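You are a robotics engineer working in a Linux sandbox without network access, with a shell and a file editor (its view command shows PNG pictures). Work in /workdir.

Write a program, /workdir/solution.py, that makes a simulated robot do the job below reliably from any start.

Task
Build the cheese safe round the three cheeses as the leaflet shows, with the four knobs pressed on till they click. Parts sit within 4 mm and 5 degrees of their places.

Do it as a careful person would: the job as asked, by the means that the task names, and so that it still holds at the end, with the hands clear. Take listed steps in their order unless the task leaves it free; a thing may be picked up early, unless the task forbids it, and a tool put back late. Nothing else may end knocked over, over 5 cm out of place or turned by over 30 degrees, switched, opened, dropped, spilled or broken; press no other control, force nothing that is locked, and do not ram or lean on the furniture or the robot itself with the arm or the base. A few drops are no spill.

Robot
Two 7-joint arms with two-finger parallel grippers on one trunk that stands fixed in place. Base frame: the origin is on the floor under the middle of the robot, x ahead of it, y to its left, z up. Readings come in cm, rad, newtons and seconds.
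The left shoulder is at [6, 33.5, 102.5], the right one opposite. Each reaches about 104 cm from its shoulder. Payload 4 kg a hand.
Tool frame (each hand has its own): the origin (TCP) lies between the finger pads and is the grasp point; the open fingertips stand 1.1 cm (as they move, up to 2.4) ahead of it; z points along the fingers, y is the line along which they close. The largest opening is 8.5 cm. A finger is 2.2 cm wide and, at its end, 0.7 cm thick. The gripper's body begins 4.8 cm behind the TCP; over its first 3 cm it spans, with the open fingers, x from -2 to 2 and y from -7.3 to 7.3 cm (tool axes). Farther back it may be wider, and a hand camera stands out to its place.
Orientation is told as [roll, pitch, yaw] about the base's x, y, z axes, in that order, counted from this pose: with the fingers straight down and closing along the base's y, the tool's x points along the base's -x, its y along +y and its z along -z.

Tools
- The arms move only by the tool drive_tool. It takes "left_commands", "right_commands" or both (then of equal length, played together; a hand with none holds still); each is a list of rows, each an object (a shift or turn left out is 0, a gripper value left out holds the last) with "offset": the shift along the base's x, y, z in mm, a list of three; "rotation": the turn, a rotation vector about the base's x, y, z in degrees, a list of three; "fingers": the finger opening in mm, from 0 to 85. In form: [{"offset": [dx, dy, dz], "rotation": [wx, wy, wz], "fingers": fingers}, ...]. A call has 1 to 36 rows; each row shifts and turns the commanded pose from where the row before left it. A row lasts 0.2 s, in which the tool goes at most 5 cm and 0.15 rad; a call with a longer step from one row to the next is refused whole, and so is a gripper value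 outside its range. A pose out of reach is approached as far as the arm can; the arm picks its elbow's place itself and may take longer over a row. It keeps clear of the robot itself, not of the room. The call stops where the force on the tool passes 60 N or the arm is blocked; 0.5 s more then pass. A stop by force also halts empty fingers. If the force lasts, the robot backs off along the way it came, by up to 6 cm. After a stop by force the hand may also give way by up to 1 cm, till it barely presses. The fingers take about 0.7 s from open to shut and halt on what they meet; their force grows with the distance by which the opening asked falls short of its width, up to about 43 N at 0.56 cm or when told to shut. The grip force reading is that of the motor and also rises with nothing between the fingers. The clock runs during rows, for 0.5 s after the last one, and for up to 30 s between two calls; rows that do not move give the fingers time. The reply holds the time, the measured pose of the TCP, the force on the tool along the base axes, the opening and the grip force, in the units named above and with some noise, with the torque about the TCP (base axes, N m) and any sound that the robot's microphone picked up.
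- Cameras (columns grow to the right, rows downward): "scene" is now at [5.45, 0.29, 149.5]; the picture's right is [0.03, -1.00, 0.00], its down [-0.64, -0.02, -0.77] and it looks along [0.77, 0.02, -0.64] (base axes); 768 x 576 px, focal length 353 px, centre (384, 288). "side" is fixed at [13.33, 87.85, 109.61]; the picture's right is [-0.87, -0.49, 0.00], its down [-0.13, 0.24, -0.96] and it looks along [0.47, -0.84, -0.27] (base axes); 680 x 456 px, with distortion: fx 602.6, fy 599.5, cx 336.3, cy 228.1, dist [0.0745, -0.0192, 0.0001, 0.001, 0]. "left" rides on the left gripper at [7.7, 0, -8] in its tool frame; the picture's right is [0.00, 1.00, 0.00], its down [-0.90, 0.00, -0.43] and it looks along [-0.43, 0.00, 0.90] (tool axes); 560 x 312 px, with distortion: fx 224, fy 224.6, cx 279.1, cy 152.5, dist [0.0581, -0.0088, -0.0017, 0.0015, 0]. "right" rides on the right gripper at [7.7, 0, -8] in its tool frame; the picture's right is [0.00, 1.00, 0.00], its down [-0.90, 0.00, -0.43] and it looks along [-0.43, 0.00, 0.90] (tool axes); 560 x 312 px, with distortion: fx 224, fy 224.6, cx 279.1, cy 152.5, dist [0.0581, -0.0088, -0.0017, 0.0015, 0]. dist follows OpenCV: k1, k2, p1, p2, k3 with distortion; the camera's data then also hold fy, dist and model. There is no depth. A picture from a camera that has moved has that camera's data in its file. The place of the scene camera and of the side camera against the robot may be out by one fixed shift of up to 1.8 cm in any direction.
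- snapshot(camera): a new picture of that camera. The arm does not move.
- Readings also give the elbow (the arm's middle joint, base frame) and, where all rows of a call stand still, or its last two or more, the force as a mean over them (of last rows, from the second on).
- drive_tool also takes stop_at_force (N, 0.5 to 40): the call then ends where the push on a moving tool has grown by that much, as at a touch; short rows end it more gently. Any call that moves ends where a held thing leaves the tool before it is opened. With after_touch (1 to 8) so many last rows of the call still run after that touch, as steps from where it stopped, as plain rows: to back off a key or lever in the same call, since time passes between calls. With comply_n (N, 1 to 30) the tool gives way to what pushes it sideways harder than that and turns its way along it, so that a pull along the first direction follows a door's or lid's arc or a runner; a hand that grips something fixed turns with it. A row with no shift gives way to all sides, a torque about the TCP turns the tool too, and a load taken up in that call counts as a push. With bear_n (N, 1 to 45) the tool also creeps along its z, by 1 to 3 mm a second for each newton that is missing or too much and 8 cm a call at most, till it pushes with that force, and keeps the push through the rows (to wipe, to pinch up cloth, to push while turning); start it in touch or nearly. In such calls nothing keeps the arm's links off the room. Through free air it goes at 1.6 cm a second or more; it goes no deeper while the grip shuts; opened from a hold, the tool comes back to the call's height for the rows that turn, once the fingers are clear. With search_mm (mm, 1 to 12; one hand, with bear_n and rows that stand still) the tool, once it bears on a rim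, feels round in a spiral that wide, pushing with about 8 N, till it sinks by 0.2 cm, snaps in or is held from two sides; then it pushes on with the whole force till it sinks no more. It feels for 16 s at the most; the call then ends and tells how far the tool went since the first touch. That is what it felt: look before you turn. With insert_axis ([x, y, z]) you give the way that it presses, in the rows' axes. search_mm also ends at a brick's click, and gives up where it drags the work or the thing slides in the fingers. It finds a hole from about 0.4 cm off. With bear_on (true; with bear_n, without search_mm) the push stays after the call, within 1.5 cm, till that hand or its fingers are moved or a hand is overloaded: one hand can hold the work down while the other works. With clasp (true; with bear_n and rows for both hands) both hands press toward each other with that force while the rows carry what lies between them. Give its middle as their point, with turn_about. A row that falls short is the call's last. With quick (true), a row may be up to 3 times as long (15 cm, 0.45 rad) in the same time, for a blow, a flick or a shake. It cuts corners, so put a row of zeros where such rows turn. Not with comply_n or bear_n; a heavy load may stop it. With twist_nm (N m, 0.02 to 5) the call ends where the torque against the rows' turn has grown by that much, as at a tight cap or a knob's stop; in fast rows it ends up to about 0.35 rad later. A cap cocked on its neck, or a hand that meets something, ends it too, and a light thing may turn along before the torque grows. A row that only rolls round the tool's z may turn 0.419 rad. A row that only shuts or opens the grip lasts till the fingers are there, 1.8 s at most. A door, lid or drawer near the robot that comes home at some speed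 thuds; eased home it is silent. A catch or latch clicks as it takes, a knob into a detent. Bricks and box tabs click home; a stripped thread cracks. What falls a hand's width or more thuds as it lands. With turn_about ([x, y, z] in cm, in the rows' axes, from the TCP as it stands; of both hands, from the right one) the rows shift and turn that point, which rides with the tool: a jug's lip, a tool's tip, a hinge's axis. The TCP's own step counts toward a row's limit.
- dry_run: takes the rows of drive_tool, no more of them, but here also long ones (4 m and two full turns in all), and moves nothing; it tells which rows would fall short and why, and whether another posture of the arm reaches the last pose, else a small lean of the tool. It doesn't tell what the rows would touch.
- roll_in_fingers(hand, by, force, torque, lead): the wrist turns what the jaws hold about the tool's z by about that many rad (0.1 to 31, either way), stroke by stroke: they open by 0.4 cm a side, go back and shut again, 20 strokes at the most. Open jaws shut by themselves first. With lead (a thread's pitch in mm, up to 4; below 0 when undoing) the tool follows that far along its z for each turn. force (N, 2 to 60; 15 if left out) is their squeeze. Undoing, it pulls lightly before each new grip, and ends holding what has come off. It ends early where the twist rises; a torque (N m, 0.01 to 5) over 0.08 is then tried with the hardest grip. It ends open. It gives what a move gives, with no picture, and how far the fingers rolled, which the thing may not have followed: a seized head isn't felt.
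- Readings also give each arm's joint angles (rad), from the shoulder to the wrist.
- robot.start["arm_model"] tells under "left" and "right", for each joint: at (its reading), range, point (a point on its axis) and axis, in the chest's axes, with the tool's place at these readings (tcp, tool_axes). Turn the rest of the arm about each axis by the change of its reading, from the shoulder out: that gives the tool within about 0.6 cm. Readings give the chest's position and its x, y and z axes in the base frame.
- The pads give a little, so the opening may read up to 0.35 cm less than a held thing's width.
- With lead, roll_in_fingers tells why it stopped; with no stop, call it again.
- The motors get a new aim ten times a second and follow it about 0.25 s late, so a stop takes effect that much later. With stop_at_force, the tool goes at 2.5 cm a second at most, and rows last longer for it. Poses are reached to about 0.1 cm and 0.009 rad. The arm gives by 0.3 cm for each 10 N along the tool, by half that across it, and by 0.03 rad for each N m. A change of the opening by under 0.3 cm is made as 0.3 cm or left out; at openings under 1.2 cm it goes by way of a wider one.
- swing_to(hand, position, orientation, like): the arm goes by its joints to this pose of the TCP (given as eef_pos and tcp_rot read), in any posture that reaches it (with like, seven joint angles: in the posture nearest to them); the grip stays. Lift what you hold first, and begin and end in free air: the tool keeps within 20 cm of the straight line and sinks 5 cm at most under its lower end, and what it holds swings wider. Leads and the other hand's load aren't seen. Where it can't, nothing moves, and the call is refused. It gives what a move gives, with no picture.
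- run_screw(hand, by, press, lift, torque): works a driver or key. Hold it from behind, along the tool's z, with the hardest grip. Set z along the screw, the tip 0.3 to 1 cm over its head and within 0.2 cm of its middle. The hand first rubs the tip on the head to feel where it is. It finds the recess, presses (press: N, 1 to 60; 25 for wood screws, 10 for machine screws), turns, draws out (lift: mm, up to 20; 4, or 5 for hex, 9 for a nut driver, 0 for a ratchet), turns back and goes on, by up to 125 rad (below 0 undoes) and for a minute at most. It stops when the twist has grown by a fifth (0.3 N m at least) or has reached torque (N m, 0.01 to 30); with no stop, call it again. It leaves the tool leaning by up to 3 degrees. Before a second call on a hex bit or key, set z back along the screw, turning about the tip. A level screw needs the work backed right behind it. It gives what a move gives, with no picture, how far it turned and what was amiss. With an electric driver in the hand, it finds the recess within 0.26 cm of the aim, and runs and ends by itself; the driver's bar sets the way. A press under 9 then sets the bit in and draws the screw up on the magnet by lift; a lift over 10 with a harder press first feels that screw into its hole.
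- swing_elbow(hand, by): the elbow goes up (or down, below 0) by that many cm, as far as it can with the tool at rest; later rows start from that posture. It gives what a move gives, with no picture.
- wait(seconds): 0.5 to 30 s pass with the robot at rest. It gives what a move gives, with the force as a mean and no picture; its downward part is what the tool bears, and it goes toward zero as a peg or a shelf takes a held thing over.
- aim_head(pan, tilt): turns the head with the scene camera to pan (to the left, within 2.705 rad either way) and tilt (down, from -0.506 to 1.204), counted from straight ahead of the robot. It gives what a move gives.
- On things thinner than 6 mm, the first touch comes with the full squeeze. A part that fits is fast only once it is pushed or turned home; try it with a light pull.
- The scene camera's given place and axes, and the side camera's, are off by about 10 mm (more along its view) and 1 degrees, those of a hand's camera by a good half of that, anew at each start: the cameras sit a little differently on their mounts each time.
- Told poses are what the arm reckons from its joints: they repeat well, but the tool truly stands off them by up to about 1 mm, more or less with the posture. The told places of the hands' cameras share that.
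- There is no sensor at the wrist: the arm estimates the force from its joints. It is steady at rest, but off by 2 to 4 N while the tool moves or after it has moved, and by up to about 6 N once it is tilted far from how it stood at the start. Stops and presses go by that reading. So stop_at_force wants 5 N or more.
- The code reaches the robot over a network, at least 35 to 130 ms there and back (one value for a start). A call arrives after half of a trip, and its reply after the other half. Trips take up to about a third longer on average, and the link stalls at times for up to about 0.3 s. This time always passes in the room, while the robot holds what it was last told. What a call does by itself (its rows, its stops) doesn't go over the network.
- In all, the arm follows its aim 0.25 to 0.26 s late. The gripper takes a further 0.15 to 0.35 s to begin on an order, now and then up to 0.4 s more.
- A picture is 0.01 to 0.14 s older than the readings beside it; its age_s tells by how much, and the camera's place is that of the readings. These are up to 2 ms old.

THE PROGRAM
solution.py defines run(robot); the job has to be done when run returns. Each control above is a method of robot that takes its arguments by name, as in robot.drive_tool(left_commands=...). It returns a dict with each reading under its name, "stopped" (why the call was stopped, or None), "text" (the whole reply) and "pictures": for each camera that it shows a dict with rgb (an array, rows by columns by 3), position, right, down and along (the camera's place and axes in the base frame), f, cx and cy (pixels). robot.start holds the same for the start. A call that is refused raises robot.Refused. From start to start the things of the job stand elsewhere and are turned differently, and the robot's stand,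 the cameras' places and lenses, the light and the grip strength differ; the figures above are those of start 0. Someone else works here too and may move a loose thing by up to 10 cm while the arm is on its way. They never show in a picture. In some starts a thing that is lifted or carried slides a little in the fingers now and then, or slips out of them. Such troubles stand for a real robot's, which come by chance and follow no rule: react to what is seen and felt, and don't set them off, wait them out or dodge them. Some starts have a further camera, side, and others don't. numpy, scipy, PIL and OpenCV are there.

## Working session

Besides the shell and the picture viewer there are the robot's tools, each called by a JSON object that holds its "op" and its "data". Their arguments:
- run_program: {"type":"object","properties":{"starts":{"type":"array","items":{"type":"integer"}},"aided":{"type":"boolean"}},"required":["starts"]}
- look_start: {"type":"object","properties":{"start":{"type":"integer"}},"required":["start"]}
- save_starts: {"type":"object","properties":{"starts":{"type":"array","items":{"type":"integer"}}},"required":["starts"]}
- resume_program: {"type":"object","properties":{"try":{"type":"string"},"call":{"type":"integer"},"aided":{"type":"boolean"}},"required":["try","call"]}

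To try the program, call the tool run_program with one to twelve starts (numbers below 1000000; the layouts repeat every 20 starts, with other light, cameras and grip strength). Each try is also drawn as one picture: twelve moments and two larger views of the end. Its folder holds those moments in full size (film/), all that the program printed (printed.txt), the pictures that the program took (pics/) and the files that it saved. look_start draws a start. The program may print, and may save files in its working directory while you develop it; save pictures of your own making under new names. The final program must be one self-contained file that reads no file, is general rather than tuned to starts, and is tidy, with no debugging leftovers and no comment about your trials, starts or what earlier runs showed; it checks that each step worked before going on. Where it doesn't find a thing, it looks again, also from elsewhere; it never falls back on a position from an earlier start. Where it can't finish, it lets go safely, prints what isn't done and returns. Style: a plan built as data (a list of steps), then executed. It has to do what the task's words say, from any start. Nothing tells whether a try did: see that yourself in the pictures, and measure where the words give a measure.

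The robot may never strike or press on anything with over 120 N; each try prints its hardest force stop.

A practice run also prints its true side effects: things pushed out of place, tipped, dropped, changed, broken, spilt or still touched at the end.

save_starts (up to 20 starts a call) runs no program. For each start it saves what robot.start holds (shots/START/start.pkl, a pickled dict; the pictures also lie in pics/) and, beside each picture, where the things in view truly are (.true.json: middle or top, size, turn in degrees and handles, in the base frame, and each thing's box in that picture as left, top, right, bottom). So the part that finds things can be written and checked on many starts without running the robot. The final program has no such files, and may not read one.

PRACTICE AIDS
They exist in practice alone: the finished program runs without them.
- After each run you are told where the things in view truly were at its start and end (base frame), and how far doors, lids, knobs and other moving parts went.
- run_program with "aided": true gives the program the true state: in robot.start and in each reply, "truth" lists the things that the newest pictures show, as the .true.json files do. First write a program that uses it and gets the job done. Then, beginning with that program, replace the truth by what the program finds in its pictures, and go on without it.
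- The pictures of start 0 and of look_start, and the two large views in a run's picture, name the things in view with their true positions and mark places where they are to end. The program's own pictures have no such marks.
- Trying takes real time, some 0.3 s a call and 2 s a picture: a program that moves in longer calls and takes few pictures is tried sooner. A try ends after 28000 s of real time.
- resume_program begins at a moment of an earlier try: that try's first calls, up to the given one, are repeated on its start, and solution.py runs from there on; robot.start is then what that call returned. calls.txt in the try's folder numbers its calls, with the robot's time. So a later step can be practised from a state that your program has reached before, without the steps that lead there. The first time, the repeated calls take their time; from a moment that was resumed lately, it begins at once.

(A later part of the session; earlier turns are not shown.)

View /workdir/view/a.png

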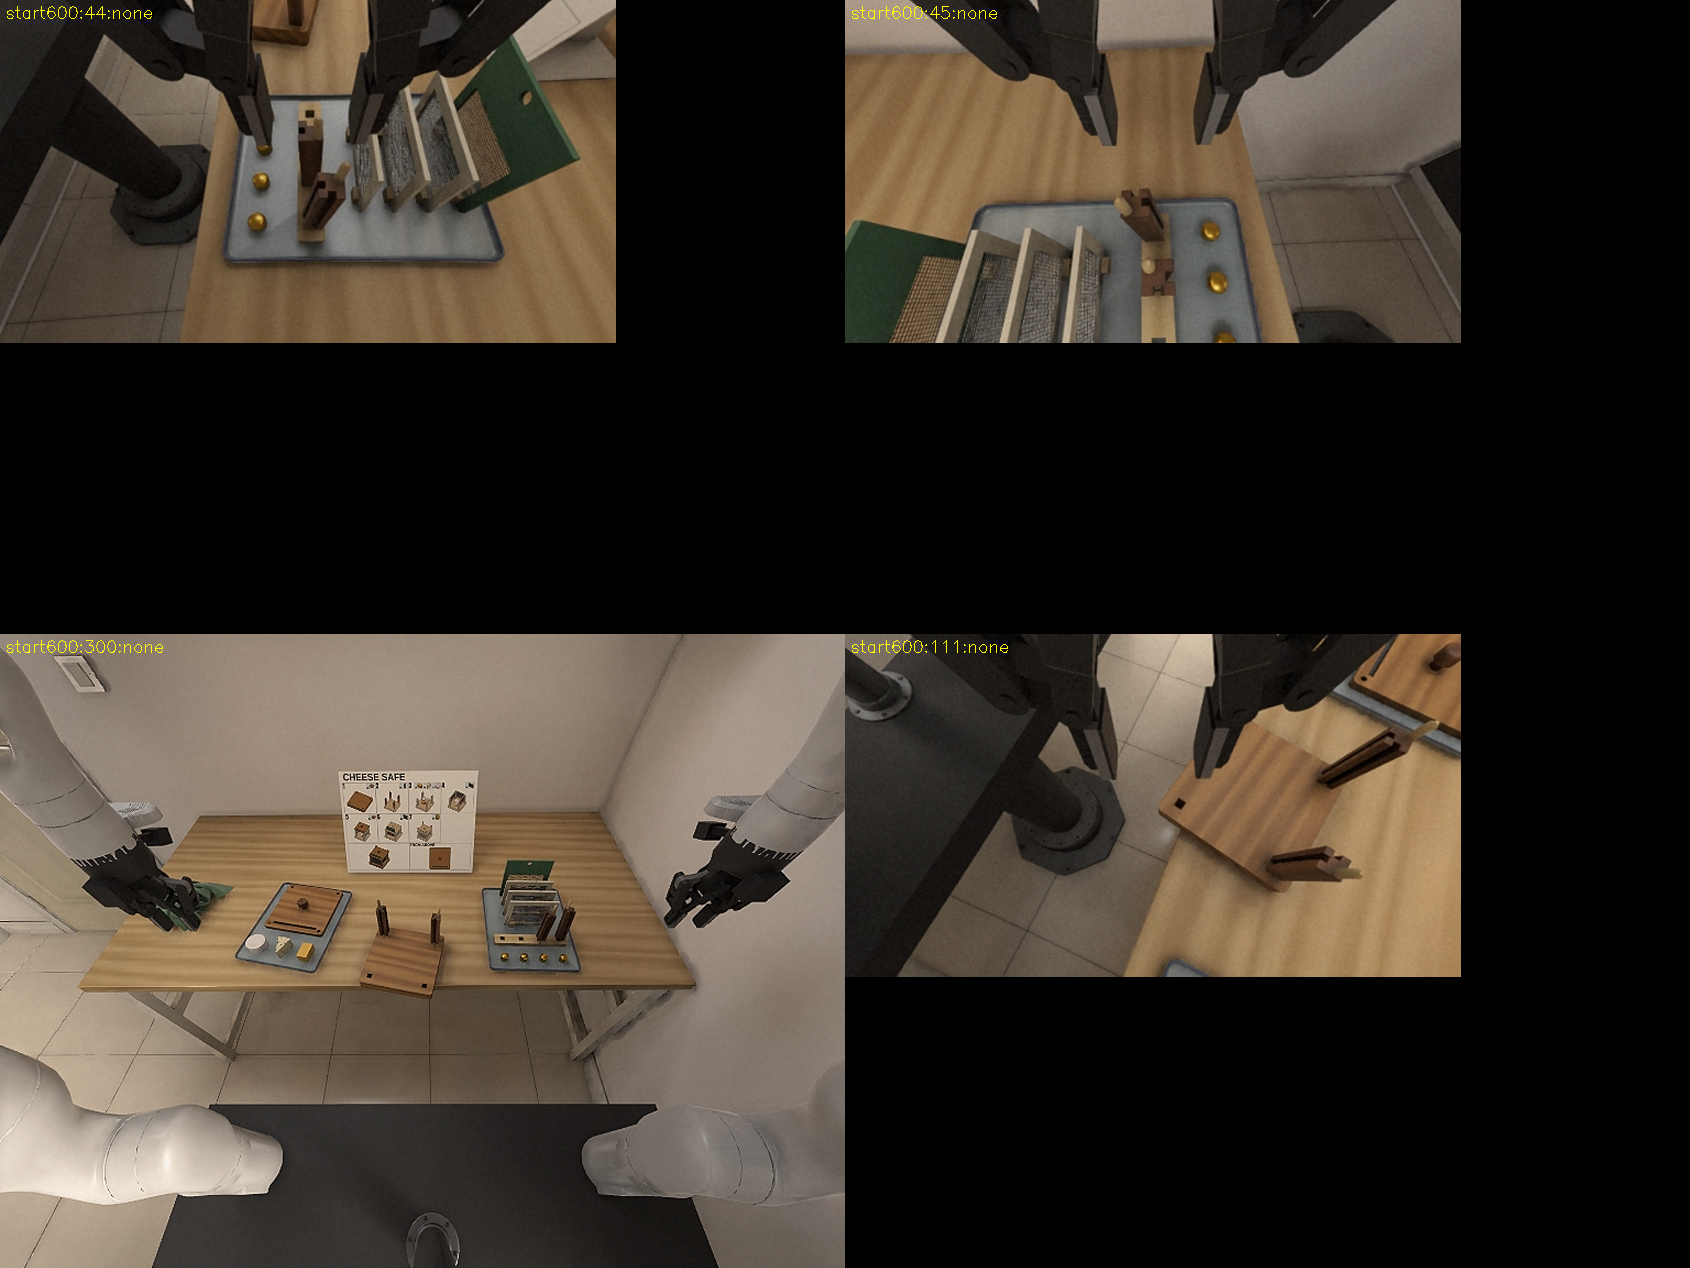

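```bash
cd /workdir && wc -l dev/src/*.py && ls dev runs | tail -80
```

```text
    93 dev/src/a_geometry.py
   141 dev/src/b_shapes.py
   255 dev/src/c_parts.py
   321 dev/src/d_vision.py
   274 dev/src/e_arm.py
   920 dev/src/f_job.py
    87 dev/src/g_plan.py
  2091 total
046_start65
046_start69
047_start60
048_start100
048_start105
048_start116
048_start117
049_start120
049_start121
049_start122
049_start123
049_start124
049_start126
049_start127
049_start128
049_start129
049_start130
049_start131
049_start132
050_start133
050_start134
050_start135
050_start138
050_start139
050_start140
050_start142
050_start144
050_start145
050_start147
050_start156
050_start157
051_start200
051_start201
051_start202
051_start203
051_start204
051_start205
051_start206
051_start207
051_start208
051_start209
051_start210
051_start211
057_start1003
057_start1004
057_start200
057_start206
057_start208
057_start37
057_start406
057_start425
057_start455
057_start458
057_start464
057_start473
058_start1003
059_start1003
059_start130
059_start157
059_start455
059_start57
059_start600
059_start601
059_start602
059_start603
059_start604
059_start605
059_start606
060_start12
060_start130
060_start455
060_start57
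060_start600
060_start601
060_start602
060_start603
060_start604
060_start605
060_start606
060_start9
```

```bash
cd /workdir && cat dev/src/f_job.py
```

```text
# ---------------------------------------------------------------- keeping track of things

CLEAR = TABLE + 17.5        # nothing of the job stands higher
SAFE_SEEN = 0.55            # the support that the safe needs, as many straight edges resemble it

# Heading, lean, shift to the side and distance of the views of the floor that show how a hand's camera sits.
CALIBRATION_STANDS = ((-100, 0, 0, 23), (-50, 20, 0, 23), (0, 0, 12, 27), (0, 0, -12, 27), (10, 30, 0, 23),
                      (60, -10, 0, 23), (100, 10, 10, 27), (100, 10, -10, 27))


def aligned(pose, like, period):
    """Of the poses that look the same, the one turned most nearly like another."""
    off = yaw_of(pose) - yaw_of(like)
    return pose @ turn(z=(wrap(off, period) if period else 0) - off)


def shows_hole(view, place):
    """Whether a knob that stands about there has a dark hole in its top."""
    pose = fit([view], UPTURNED_KNOB.shape, place, UPTURNED_KNOB.doubt).pose
    top = at_height(np.r_[[(0, 0)], circle(0.8, count=8)], KNOB.shape.height)
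    middle, *rim = sample(view.tones, view.project(apply(pose, top))[None])[0, :, 2]
    return middle < np.median(rim) - 0.55


def attitude_of(views, place):
    """Which way up a knob is, and its sighting. It may roll a little from one view to the next."""
    disc = np.concatenate([circle(radius, count=int(30 * radius)) for radius in np.arange(0.1, 2, 0.2)])
    points = apply(place, at_height(disc, 1))
    brass = np.mean([view.likeness("brass", points[None])[0] for view in views], 0)
    place = shift(*np.average(points, 0, brass ** 4 + 1e-6)[:2], place[2, 3])
    upturned = np.mean([shows_hole(view, place) for view in views]) > 0.5
    options = [(kind, [fit([view], kind.shape, place @ attitude, kind.doubt * (1, 1, 0, 1, 1, 0.5)) for view in views])
               for kind in ([UPTURNED_KNOB] if upturned else [KNOB, LYING_KNOB]) for attitude in kind.attitudes()]
    kind, sightings = max(options, key=lambda option: sum(seen.support for seen in option[1]))
    return kind, best_fit(views, kind.shape, [best(sightings).pose], kind.doubt * (1, 1, 2, 1, 1, 1))


def toward_wax(view, pose):
    """A gouda's pose with x toward its wax, or None if the view shows too little of either end to tell."""
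    eye = apply(inverse(pose), view.eye)
    side = np.sign(eye[0])
    end = np.array([(2.3 * side, y, z) for y in (-0.6, 0.6) for z in (1.1, 1.5)])
    sight = eye - end.mean(0)
    pixels_high = GOUDA.shape.height * view.focal[0] * side * sight[0] / (sight @ sight)
    if pixels_high < 8 or not view.unhidden(GOUDA.shape, pose, end).all():
        return None
    reddish, yellowish, _ = sample(view.tones, view.project(apply(pose, end))[None])[0].mean(0)
    waxed = reddish - yellowish > 0.1
    return pose @ turn(z=0 if waxed == (side > 0) else 180)


@dataclass(eq=False)
class Part:
    kind: Kind
    pose: np.ndarray        # in the base frame while it is loose, in the floor's once it is built in
    ground: float = TRAY    # the height of what it stands on while it is loose
    barred: tuple = ()      # headings at which the fingers met something beside it
    unsure: bool = False    # whether it takes a closer look to tell which way up or round it is


class Workplace:
    """The arms, and what their cameras have shown of the safe and the parts."""

    def __init__(self, robot):
        self.link = Link(robot)
        self.arms = {side: Arm(self.link, side) for side in ("left", "right")}
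        self.floor = self.rack = None
        self.loose = []
        self.built = {}         # by the name of the seat
        self.vacant = {}        # by the name of a kind: where the first part of it was taken from
        self.knob_fell = False
        self.rounds = 0         # of looking, so that each is from other sides than the last

    def bodies(self, without=()):
        """The (shape, pose) pairs of all known parts but the floor."""
        return ([(p.kind.shape, p.pose) for p in self.loose if p not in without] +
                [(p.kind.shape, self.floor @ p.pose) for p in self.built.values() if p not in without])

    def missing(self, kind):
        return kind.count - sum(p.kind.name == kind.name for p in [*self.loose, *self.built.values()])

    def is_free(self, tool, opening, margin, without=()):
        """Whether the hand can be there without meeting a part, the floor, the rack or the table."""
        points = apply(tool, hand_points(opening))
        obstacles = self.bodies(without)
        if self.rack is not None:
            obstacles += [(FLOOR.shape, shift(z=-margin) @ self.floor)] + [(RACK, self.rack)] * (RACK not in without)
        return points[:, 2].min() > TABLE + 0.1 and not any(
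            shape.holds(apply(inverse(pose), points[points[:, 2] < pose[2, 3] + shape.height + 1]), margin)
            for shape, pose in obstacles if apart(pose, tool) < 30)

    def use(self, side):
        """Sends the other arm home, out of the way."""
        for arm in self.arms.values():
            if arm.side != side and apart(arm.pose, arm.home) > 2:
                arm.travel(arm.home, CLEAR + 5)
        return self.arms.get(side)

    # ---- in one view

    def see_part(self, view, part):
        """A close search for a part, round where it is thought to be."""
        guess = at_level(part.kind.handle(part.pose), part.ground)
        attitudes = [turn(z=yaw_of(guess))] if part.kind.fallen else None
        guesses = [part.pose] if part.kind is LYING_POST else part.kind.around(guess)
        found = detect(view, part.kind, guess[:3, 3], 1.8, 1, guesses, attitudes)
        return [Sighting(aligned(seen.pose, guess, part.kind.period), seen.support)
                for seen in found if seen.support > part.kind.evidence]

    def recognise(self, view, kind, centre, radius, ground=TRAY):
        """Sightings of parts of a kind near the centre, other than the known ones."""
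        view = view.among(self.bodies())
        return [seen for rough in detect(view, kind, (*centre[:2], ground), radius, kind.count) if rough.support > 0.3
                for seen in self.see_part(view, Part(kind, rough.pose, ground))]

    def safe_in(self, view):
        """The shape of the safe's frame, and the view with all else that may hide it."""
        frame = [p for p in self.built.values() if p.kind in (POST, ROOF)]
        shape = Assembly([(FLOOR.shape, np.eye(4))] + [(p.kind.shape, p.pose) for p in frame])
        return shape, view.among(self.bodies(frame))

    def true_camera(self, view):
        """A view's camera, turned so that it shows the safe where that is known to stand."""
        shape, view = self.safe_in(view)
        seen = best_fit([view], shape, [self.floor], [0.03, 0.03, 0.1, 0.4, 0.4, 0.4], view.camera)
        return self.floor @ inverse(seen.pose) @ view.camera if seen.support > SAFE_SEEN else view.camera

    def see_safe(self, view, radius=0.0):
        """Brings the floor's pose up to date from a view, and returns the sighting if there is one."""
        shape, view = self.safe_in(view)
        starts = [self.floor]
        for height in (0, -1.3, 1.3) if view.rough else (0,) if radius else ():
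            starts += search(view, shape, self.floor[:3, 3] + (0, 0, height), radius,
                             FLOOR.attitudes(yaw_of(self.floor)), 5)
        seen = best_fit([view], shape, starts, [0.4, 0.4, 0.8 if view.rough else 0.03, 0, 0, 1.5])
        if seen.support > (SEEN if view.rough else SAFE_SEEN):
            self.floor = at_level(seen.pose, TABLE)
            return seen
        return None

    def note_rack(self):
        """The rack lies under the row of posts, with the panes behind it."""
        posts = np.array([p.pose[:2, 3] for p in self.loose if p.kind is POST])
        panes = np.array([p.pose[:2, 3] for p in self.loose if p.kind is PANEL])
        across = np.linalg.svd(posts - posts.mean(0))[2][1]
        back = across * np.sign(across @ (panes.mean(0) - posts.mean(0)))
        self.rack = shift(*posts.mean(0), TRAY) @ turn(z=np.degrees(np.arctan2(back[1], back[0])))

    def see_rack(self, view):
        """Brings the pose of the rack, which may slide with its tray, up to date from a view."""
        starts = [self.rack] + search(view, RACK, self.rack[:3, 3], 2.5, [turn(z=yaw_of(self.rack))], 3)
        seen = best_fit([view], RACK, starts, [0.4, 0.4, 0, 0, 0, 1.5])
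        if seen.support > SAFE_SEEN:
            self.rack = seen.pose

    def hints(self, kinds):
        """The (kind, sighting) pairs in which the head's camera sees parts of these kinds, the likeliest first."""
        view = View(self.link.picture("scene"))
        found = [(kind, seen) for kind in kinds
                 for seen in detect(view, kind, (60, 0, TABLE if kind is FLOOR else TRAY), 60, kind.count + 1)]
        return [(kind, seen) for kind, seen in sorted(found, key=lambda hint: -hint[1].support) if seen.support > 0.3]

    def room_in_front(self):
        """How far the head's camera sees bare table in front of the floor."""
        self.use(None)
        view = View(self.link.picture("scene"))
        found = detect(view, FLOOR, self.floor[:3, 3], 5)
        if not found:
            raise Trouble("the head's camera does not show the floor")
        ways = np.arange(1.5, 25, 0.5)
        strips = np.dstack(np.meshgrid(-9.5 - ways, np.linspace(-10, 10, 11), 0, indexing="ij"))
        tones = sample(view.tones, view.project(apply(aligned(found[0].pose, self.floor, FLOOR.period), strips)))
        warmth, light = tones[..., :2].sum(2), tones[..., 2] - np.median(tones[:4, :, 2])
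        other = (warmth < 0.12) | (light < -0.6) | (warmth < np.median(warmth[:4]) - 0.14) & (light < -0.15)
        return min(ways[other.any(1)], default=ways[-1])

    # ---- from several sides

    def views_from(self, arm, stands, lowest=CLEAR + 2):
        """Views from those of the stands that the arm reaches, each raised clear of what is under it."""
        for stand in stands:
            stand = at_level(stand, max(stand[2, 3], lowest if self.is_free(stand, WIDE, 2) else CLEAR + 2))
            if arm.slack(stand) >= 0:
                arm.travel(stand, CLEAR + 3)
                yield arm.view()

    def views_of(self, arm, point, distance, lowest=CLEAR + 2, lean=10):
        """Views of a point from above, from several sides in turn."""
        self.rounds += 1
        headings = arm.outward * (np.array([-75, 0, 70]) + 15 * np.sin(2.0 * self.rounds))
        yield from self.views_from(arm, [arm.looking_at(point, h, lean, distance) for h in headings], lowest)

    def lookouts(self, arm, places):
        """Views of the places from high up, then of the rest of the table."""
        sweep = [shift(x, arm.outward * y, TABLE) for y in (5, 35) for x in (42, 62)]
        visited = []
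        for place in itertools.chain(places, sweep):
            if all(apart(place, other) > 6 for other in visited):
                visited.append(place)
                for view in self.views_of(arm, (*place[:2, 3], max(place[2, 3], TRAY + 3)), 31):
                    yield view, place

    def find_floor(self):
        self.use(None)
        places = [seen.pose for _, seen in self.hints([FLOOR])] if self.floor is None else [self.floor]
        for view, place in self.lookouts(self.arms["right"], places):
            known, self.floor = self.floor, shift(*place[:3, 3]) if self.floor is None else self.floor
            if self.see_safe(view, 20):
                return
            self.floor = known
        raise Trouble("the floor was not found")

    def calibrate_camera(self, side):
        arm = self.use(side)
        views, poses = [], []
        for inward, lean, aside, distance in CALIBRATION_STANDS:
            middle, heading = apply(self.floor, (0, 0, FLOOR_HEIGHT)), -inward * arm.outward
            spot = middle + apply(turn(z=heading), (0, aside, 0))
            arm.travel(arm.looking_at(spot, heading, lean, distance), CLEAR + 1)
            view = arm.view()
            seen = self.see_safe(view, 12)
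            if not seen:
                continue
            if apart(shift(*middle), self.floor) > 3:
                views, poses = [], []
            views.append(view)
            poses.append(fit([view], FLOOR.shape, seen.pose, [1, 1, 1, 1, 1, 2]).pose)
        if len(views) < 6:
            raise Trouble("the floor was not seen from enough sides")
        mount, floor, unexplained = calibrate(views, FLOOR.shape, poses)
        if unexplained > 0.25:
            raise Trouble("the views of the floor disagree")
        arm.mount, self.floor = mount, at_level(floor, TABLE)

    def agreement(self, views, kind, pose):
        """How well the two best views bear out a sighting; 0 unless both do."""
        guess = at_level(kind.handle(pose), TRAY)
        again = [judge(view.among(self.bodies()), kind, guess) for view in views]
        supports = sorted(seen.support for seen in again if apart(kind.handle(seen.pose), guess) < 0.9)[-2:]
        return sum(supports) if len(supports) == 2 and supports[0] > kind.evidence else 0

    def unclaimed(self, kind, pose):
        """Whether a sighting could be of a part that is still missing."""
        return self.missing(kind) and not overlaps(kind.shape, pose, self.bodies())

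    def follow_up(self, leads):
        """The places of the (kind, sighting) pairs that still need a look, the likeliest first, as the list grows."""
        followed = []
        for _ in range(8):
            fresh = [(kind, seen) for kind, seen in leads if self.unclaimed(kind, seen.pose)
                     and all(apart(seen.pose, other) > 6 for other in followed)]
            if fresh:
                kind, seen = max(fresh, key=lambda lead: lead[1].support)
                followed.append(seen.pose)
                yield kind.handle(seen.pose)

    def take_stock(self, side, places=()):
        """Finds all parts on one hand's tray afresh."""
        self.use(None)
        self.loose = [p for p in self.loose if p.kind.hand != side or p.ground != TRAY]
        kinds = [kind for kind in PARTS if kind.hand == side and self.missing(kind)]
        leads = [(kind, seen) for kind, seen in self.hints(kinds) if apart(seen.pose, self.floor) > 14]
        near = [seen.pose[:3, 3] for _, seen in leads if apart(seen.pose, leads[0][1].pose) < 28]
        middle = [shift(*(np.min(near, 0) + np.max(near, 0)) / 2)] if near else []
        views, rough = [], len(leads)
        for view, place in self.lookouts(self.arms[side], itertools.chain(places, middle, self.follow_up(leads))):
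            views.append(view)
            for kind in filter(self.missing, kinds):
                leads += [(kind, seen) for seen in self.recognise(view, kind, place[:3, 3], 24)]
                ranked = [Sighting(seen.pose, self.agreement(views[-3:], kind, seen.pose))
                          for other, seen in leads[rough:] if other is kind and self.unclaimed(kind, seen.pose)]
                for seen in sorted(ranked, key=lambda s: -s.support):
< truncated lines 274-610 >
...ew().among(self.bodies([part]))
            found = self.see_part(view, part)
            if not found:
                self.loose.remove(part)
                self.vacant.setdefault(sought.name, part.pose)
                continue
            part.pose, rack = found[0].pose, self.rack
            if sought is KNOB:
                self.see_rack(view)
            moved = max(apart(expected, grasp.tool), 2 * apart(rack, self.rack))
            if moved < 1 and abs(wrap(heading_of(expected) - heading_of(grasp.tool))) < 10:
                return grasp, view
        raise Trouble(f"the {sought.name} is not where it was seen")

    def straddle(self, grasp, earlier):
        """Lowers the open fingers round the part, and centres them on what a last look shows.

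        A knob that is only to be moved is taken by its top if the fingers come to rest on something beside it.
        """
        part, kind, arm, tool = grasp.part, grasp.kind, grasp.arm, grasp.tool
        over = shift(z=kind.reach_over + 0.6) @ tool
        arm.go(over)
        arm.settle(over, (0, 0, 2), 0.08)
        spread = kind.doubt * (0.6, 0.6, 2.5, 1, 1, 0.6)
        short = arm.sink(tool, 0.4, 12)
        if short > 0.3:
            part.barred += (heading_of(tool),)
            if grasp.purpose != "move" or short > kind.reach_over - 0.4:
                raise Trouble(f"the fingers met something on their way to the {kind.name}")
            clear = shift(z=short + 0.2)
            grasp.grip, tool, spread[2] = clear @ grasp.grip, clear @ tool, 0
            arm.go(tool)
        view = arm.view().among(self.bodies([part]))
        seen = best_fit([earlier, view], kind.shape, [part.pose], spread, kind.handle(part.pose))
        if min(seen.support, fit([view], kind.shape, seen.pose, spread / 3).support + 0.1) < kind.evidence:
            raise Trouble(f"the {kind.name} is not between the fingers")
        part.pose = seen.pose
        if np.linalg.norm((grasp.tool - tool)[:3, 3]) > 0.8:
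            raise Trouble(f"the {kind.name} is not midway between the fingers")
        arm.settle(grasp.tool, (0, 0, 2), 0.06)

    def pick(self, name):
        grasp, view = self.approach(name)
        kind, arm = grasp.kind, grasp.arm
        self.straddle(grasp, view)
        give = 0.9 if grasp.purpose == "move" else 0.35
        if not (arm.take_softly(kind.width, kind.soft) if kind.soft else arm.take(kind.width, give)):
            arm.fingers(kind.width + kind.play)
            raise Trouble(f"the fingers missed the {kind.name}")
        self.loose.remove(grasp.part)
        self.held = grasp
        self.vacant.setdefault(kind.name, grasp.part.pose)
        off = apply(inverse(arm.pose), grasp.tool[:3, 3]) * (1, 0, 1)
        grasp.in_hand = grasp.as_taken = shift(*off) @ inverse(grasp.grip)
        arm.go(shift(z=max(kind.stands, 1)) @ arm.pose, 0.8)

    def fetch(self, name):
        """Ends with a part in the hand that can go on the seat as it is held."""
        kind = SEATS[name][0]
        if self.held and kind is ROOF:
            self.put_down(self.held, self.held.part.pose)
        for _ in range(12):
            grasp = self.held
            if grasp is None:
                self.draw_floor_near()
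                if kind is ROOF:
                    self.measure_for(self.choose(name))
                self.pick(name)
            elif grasp.purpose != "seat":
                self.put_down(grasp, self.floor @ grasp.seat)
            elif self.reach(grasp, self.floor @ grasp.seat @ inverse(grasp.in_hand)) < -1:
                self.put_down(grasp, grasp.part.pose)
            else:
                return grasp
        raise Trouble(f"no {kind.name} could be taken up the right way")

    def measure_for(self, grasp):
        """Looks at the safe from where the hand will be, before it holds a part that hides the safe."""
        arm = self.use(grasp.arm.side)
        arm.fingers(WIDE)
        for _ in range(3):
            before = self.floor
            arm.travel(arm.within_reach(shift(z=5) @ before @ grasp.seat @ grasp.grip), CLEAR + 3)
            if self.see_safe(arm.view(), 12) and apart(before, self.floor) < 1:
                return
        raise Trouble("the safe is not where it was seen")

    # ---- seating it

    def watch(self, grasp):
        """Measures a held pane near its seat with the other hand's camera."""
        arm, other, seat = grasp.arm, self.arms["left"], self.floor @ grasp.seat
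        middle = apply(seat, (0, 0, grasp.kind.entry + 3))
        stands = [other.looking_at(middle, heading, -35, 40) for heading in range(60, 145, 5)]

        def merit(stand):
            facing = abs(np.cos(np.radians(heading_of(stand) - yaw_of(seat))))
            return other.slack(stand) > 0.5, min(facing, 0.85), -abs(heading_of(stand) - 110)

        stand = max(stands, key=merit)
        if apart(other.pose, stand) > 2:
            other.travel(stand, CLEAR + 5)
        view = other.view().among([(finger_shape(arm.reading("width")), arm.pose)])
        view.camera = self.true_camera(view.among([(grasp.kind.shape, arm.pose @ grasp.in_hand)]))
        grasp.in_hand = grasp.seen_from_side(view.among(self.bodies()), arm.pose)

    def look_past(self, grasp):
        """A view past the held part, which is measured in it unless it is a pane.

        A slide is believed only if it shows against a second background too. Then the hand has moved for that.
        """
        arm = grasp.arm
        views = [arm.view()]
        in_hand = grasp.in_hand if grasp.kind.face else grasp.seen_in(views)
        if grasp.has_moved_to(in_hand):
            height = max(arm.pose[2, 3], self.carry_height(inverse(in_hand)))
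            aside = shift(*-3 * unit(arm.pose[:3, 0] * (1, 1, 0))) @ at_level(arm.pose, height)
            arm.travel(arm.within_reach(aside), height)
            views.append(arm.view())
            in_hand = grasp.seen_in(views)
        grasp.in_hand = in_hand
        return views[-1].among([(grasp.kind.shape, arm.pose @ in_hand)])

    def carry(self, grasp, goal):
        """Up with room to spare, as the part may slide down in the fingers, across and down."""
        grasp.arm.travel(goal, self.carry_height(inverse(grasp.in_hand)) + 2.2)

    def line_up(self, grasp):
        """Carries the part to the safe, and measures both in one picture."""
        kind, arm = grasp.kind, grasp.arm
        toward, sideways, up = kind.glance
        sure = apart(arm.pose @ grasp.in_hand, self.floor @ grasp.seat) < 1
        for radius in (0, 0, 3, 14, 14, 14):
            entry = shift(z=kind.entry) @ self.floor @ grasp.seat @ inverse(grasp.in_hand)
            if self.reach(grasp, entry) < -1:
                raise Trouble(f"the seat of the {grasp.name} is out of reach")
            ways = apply(turn(z=heading_of(entry)), [(toward, sideways, up), (toward, -sideways, up)])
            stand = min((shift(*way) @ entry for way in ways), key=lambda pose: apart(pose, shift(*arm.shoulder)))
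            height = self.carry_height(inverse(grasp.in_hand))
            low = stand[2, 3] < height - 2
            stand = arm.within_reach(stand if sure and low else at_level(stand, max(height, stand[2, 3])))
            self.carry(grasp, stand)
            before = self.floor
            steady = self.see_safe(self.look_past(grasp), radius) and apart(before, self.floor) < 0.8
            if kind.face:
                self.watch(grasp)
            if kind is ROOF and apart(before, self.floor) > 1.2:
                raise Trouble("the safe has moved, and the roof hides too much of it")
            if kind is ROOF:
                self.floor = before
            if steady and (sure or not low) and arm.pose[2, 3] < stand[2, 3] + 2:
                return
            sure = steady
        raise Trouble("the safe is not where it was seen")

    def in_grooves(self, grasp):
        """Whether the held pane is seen upright and midway between its posts."""
        arm = grasp.arm
        if not self.see_safe(self.look_past(grasp)):
            return False
        if (arm.pose @ grasp.in_hand)[2, 3] > TABLE + grasp.kind.entry / 2:
            self.watch(grasp)
        off = inverse(self.floor @ grasp.seat) @ arm.pose @ grasp.in_hand
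        return np.linalg.norm(off[:2, 3]) < 0.5 and np.linalg.norm(rotation_vector(off)) < 3

    def lower(self, grasp, seated):
        """Lowers the held part till it is seated, and tells whether it got there."""
        kind, arm = grasp.kind, grasp.arm
        room, first, pace, retreat = (0.9, 2.0, 0.3, 2.0) if kind.face else (0.5, 0.7, 0.15, 0.5)
        over = shift(z=kind.entry + room) @ seated
        arm.go(at_level(over, max(arm.pose[2, 3], over[2, 3])))
        arm.go(over, 1.5)
        arm.settle(over, grasp.in_hand[:3, 3])
        stages = [(kind.entry - first, 0.1, 0.4)] * (kind.entry > 0) + [(-0.1, pace, 0.4 + kind.entry / 5)]
        for height, pace, allowed in stages:
            if arm.sink(shift(z=height) @ seated, pace) > allowed or kind.face and not self.in_grooves(grasp):
                arm.go(at_level(arm.pose, over[2, 3] + retreat), 1)
                return False
        return True

    def put_in(self, grasp):
        """Tries the seat, and a little to each side. What needs no holder is taken anew after that."""
        misses = [(0, 0), (0, 0), *circle(0.12, count=4)] if grasp.kind is not ROOF else [(0, 0)]
        for miss in misses:
            self.line_up(grasp)
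            if self.lower(grasp, shift(*miss) @ self.floor @ grasp.seat @ inverse(grasp.in_hand)):
                return
        if not grasp.kind.stands and grasp.part.ground == TRAY:
            self.put_down(grasp, grasp.part.pose)
        raise Trouble(f"the {grasp.kind.name} would not go in")

    def put_down(self, grasp, place):
        """Leaves the held part loose at a place, in its holder if it has one."""
        arm, tool = grasp.arm, place @ inverse(grasp.in_hand)
        over = shift(z=grasp.kind.stands + 1.5) @ tool
        self.carry(grasp, over)
        for miss in [(0, 0), *circle(0.12, count=4)]:
            arm.settle(shift(*miss) @ over, grasp.in_hand[:3, 3])
            if arm.sink(shift(*miss, -0.05) @ tool, 0.15) < 1:
                break
            arm.go(over, 1)
        else:
            arm.sink(tool, 0.15)
        self.let_go(grasp)
        self.loose.append(grasp.left_at(place))

    def let_go(self, grasp):
        kind, arm = grasp.kind, grasp.arm
        self.held = None
        arm.fingers(kind.width + 0.8)
        arm.go(shift(z=kind.reach_over + 1) @ arm.pose, 1.5)

    def inspect(self, name):
        """Makes sure that a built part sits on its seat. If it doesn't, it counts as loose again."""
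        part = self.built[name]
        kind, arm = part.kind, self.use(part.kind.hand)
        top = apply(self.floor @ part.pose, (0, 0, kind.shape.height))
        arm.go(arm.within_reach(at_level(arm.pose, max(arm.pose[2, 3] + 3, CLEAR + 2))))
        arm.fingers(WIDE)
        views = []
        for view in itertools.chain([arm.view()], self.views_of(arm, top, 22)):
            self.see_safe(view, 1) or self.see_safe(view, 14)
            place = self.floor @ part.pose
            views.append(view.among(self.bodies([part]) + [(FLOOR.shape, self.floor)]))
            found = self.see_part(views[-1], Part(kind, place, place[2, 3]))
            if found and kind.sits(place, found[0].pose):
                return
        del self.built[name]
        starts = [seen.pose for seen in found] + [shift(z=z) @ place for z in np.arange(0, kind.entry + 0.5, 0.5)]
        seen = best_fit(views, kind.shape, starts, kind.doubt * (1, 1, 3, 1, 1, 1))
        if seen.support > SEEN:
            self.loose.append(Part(kind, seen.pose, seen.pose[2, 3]))
        self.knob_fell |= kind is KNOB
        raise Trouble(f"the {name} is not on its seat")

    def build_in(self, name):
        """Puts a part on its seat unless it is there already, and checks it."""
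        if name not in self.built:
            grasp = self.fetch(name)
            self.clicks_before = self.link.clicks
            self.put_in(grasp)
            self.built[name] = Part(grasp.kind, grasp.seat)
            self.let_go(grasp)
        self.inspect(name)

    def build_in_gouda(self, name):
        """The same, and makes sure that the wax faces the way that the leaflet shows."""
        self.build_in(name)
        place = self.floor @ self.built[name].pose
        seen = self.see_wax(self.built[name], place)
        if not seen:
            raise Trouble("the gouda's ends were not seen")
        if abs(yaw_of(inverse(place) @ seen.pose)) > 90:
            del self.built[name]
            self.loose.append(seen)
            raise Trouble("the gouda's wax faces the wrong way")

    def fasten(self, name):
        self.build_in(name)
        if self.link.clicks == self.clicks_before:
            self.press_home(self.built[name])
            self.inspect(name)

    def press_home(self, knob):
        """Presses a knob with the shut fingertips till it clicks.

        Tips that lean bear on it with their lower edge, which has to be near its middle.
        """
        arm = self.arms[KNOB.hand]
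        top = apply(self.floor @ knob.pose, (0, 0, KNOB.shape.height))
        for edge in (0.8, 0.4, 1.2):
            touches = [hand_pose(top, yaw_of(self.floor), lean) @ shift(edge - 0.8 * (lean == 0), 0, -pad_reach(0))
                       for lean in LEANS]
            touch = next((pose for pose in touches if arm.slack(shift(z=3) @ pose) > 0.5), touches[-1])
            arm.travel(shift(z=3) @ touch, touch[2, 3] + 3)
            arm.fingers(0)
            if arm.press(touch):
                return
        raise Trouble("the knob did not click")

    # ---- after trouble

    def note_slip(self, grasp):
        """A part that slipped out is first sought on its seat, if it was over that, or else where it came from.

        A knob or a post may have gone anywhere, any way up.
        """
        self.held = None
        if apart(grasp.arm.pose @ grasp.in_hand, self.floor @ grasp.seat) < 1 and grasp.purpose == "seat":
            self.built[grasp.name] = Part(grasp.kind, grasp.seat)
        elif grasp.kind.name in (KNOB.name, POST.name):
            self.knob_fell = True
        else:
            self.loose.append(grasp.part)

    def recover(self):
        """Brings the empty hands up, ready for another go."""
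        for arm in self.arms.values():
            if not arm.grip:
                if self.held and self.held.arm is arm:
                    self.note_slip(self.held)
                arm.fingers(min(WIDE, arm.reading("width") + 0.4))
                arm.rise(CLEAR + 3)
                arm.fingers(WIDE)

    def give_up(self):
        """Puts a held part back where it was taken from, and takes the hands clear."""
        self.recover()
        if self.held:
            self.put_down(self.held, self.held.part.pose)
        self.use(None)
```

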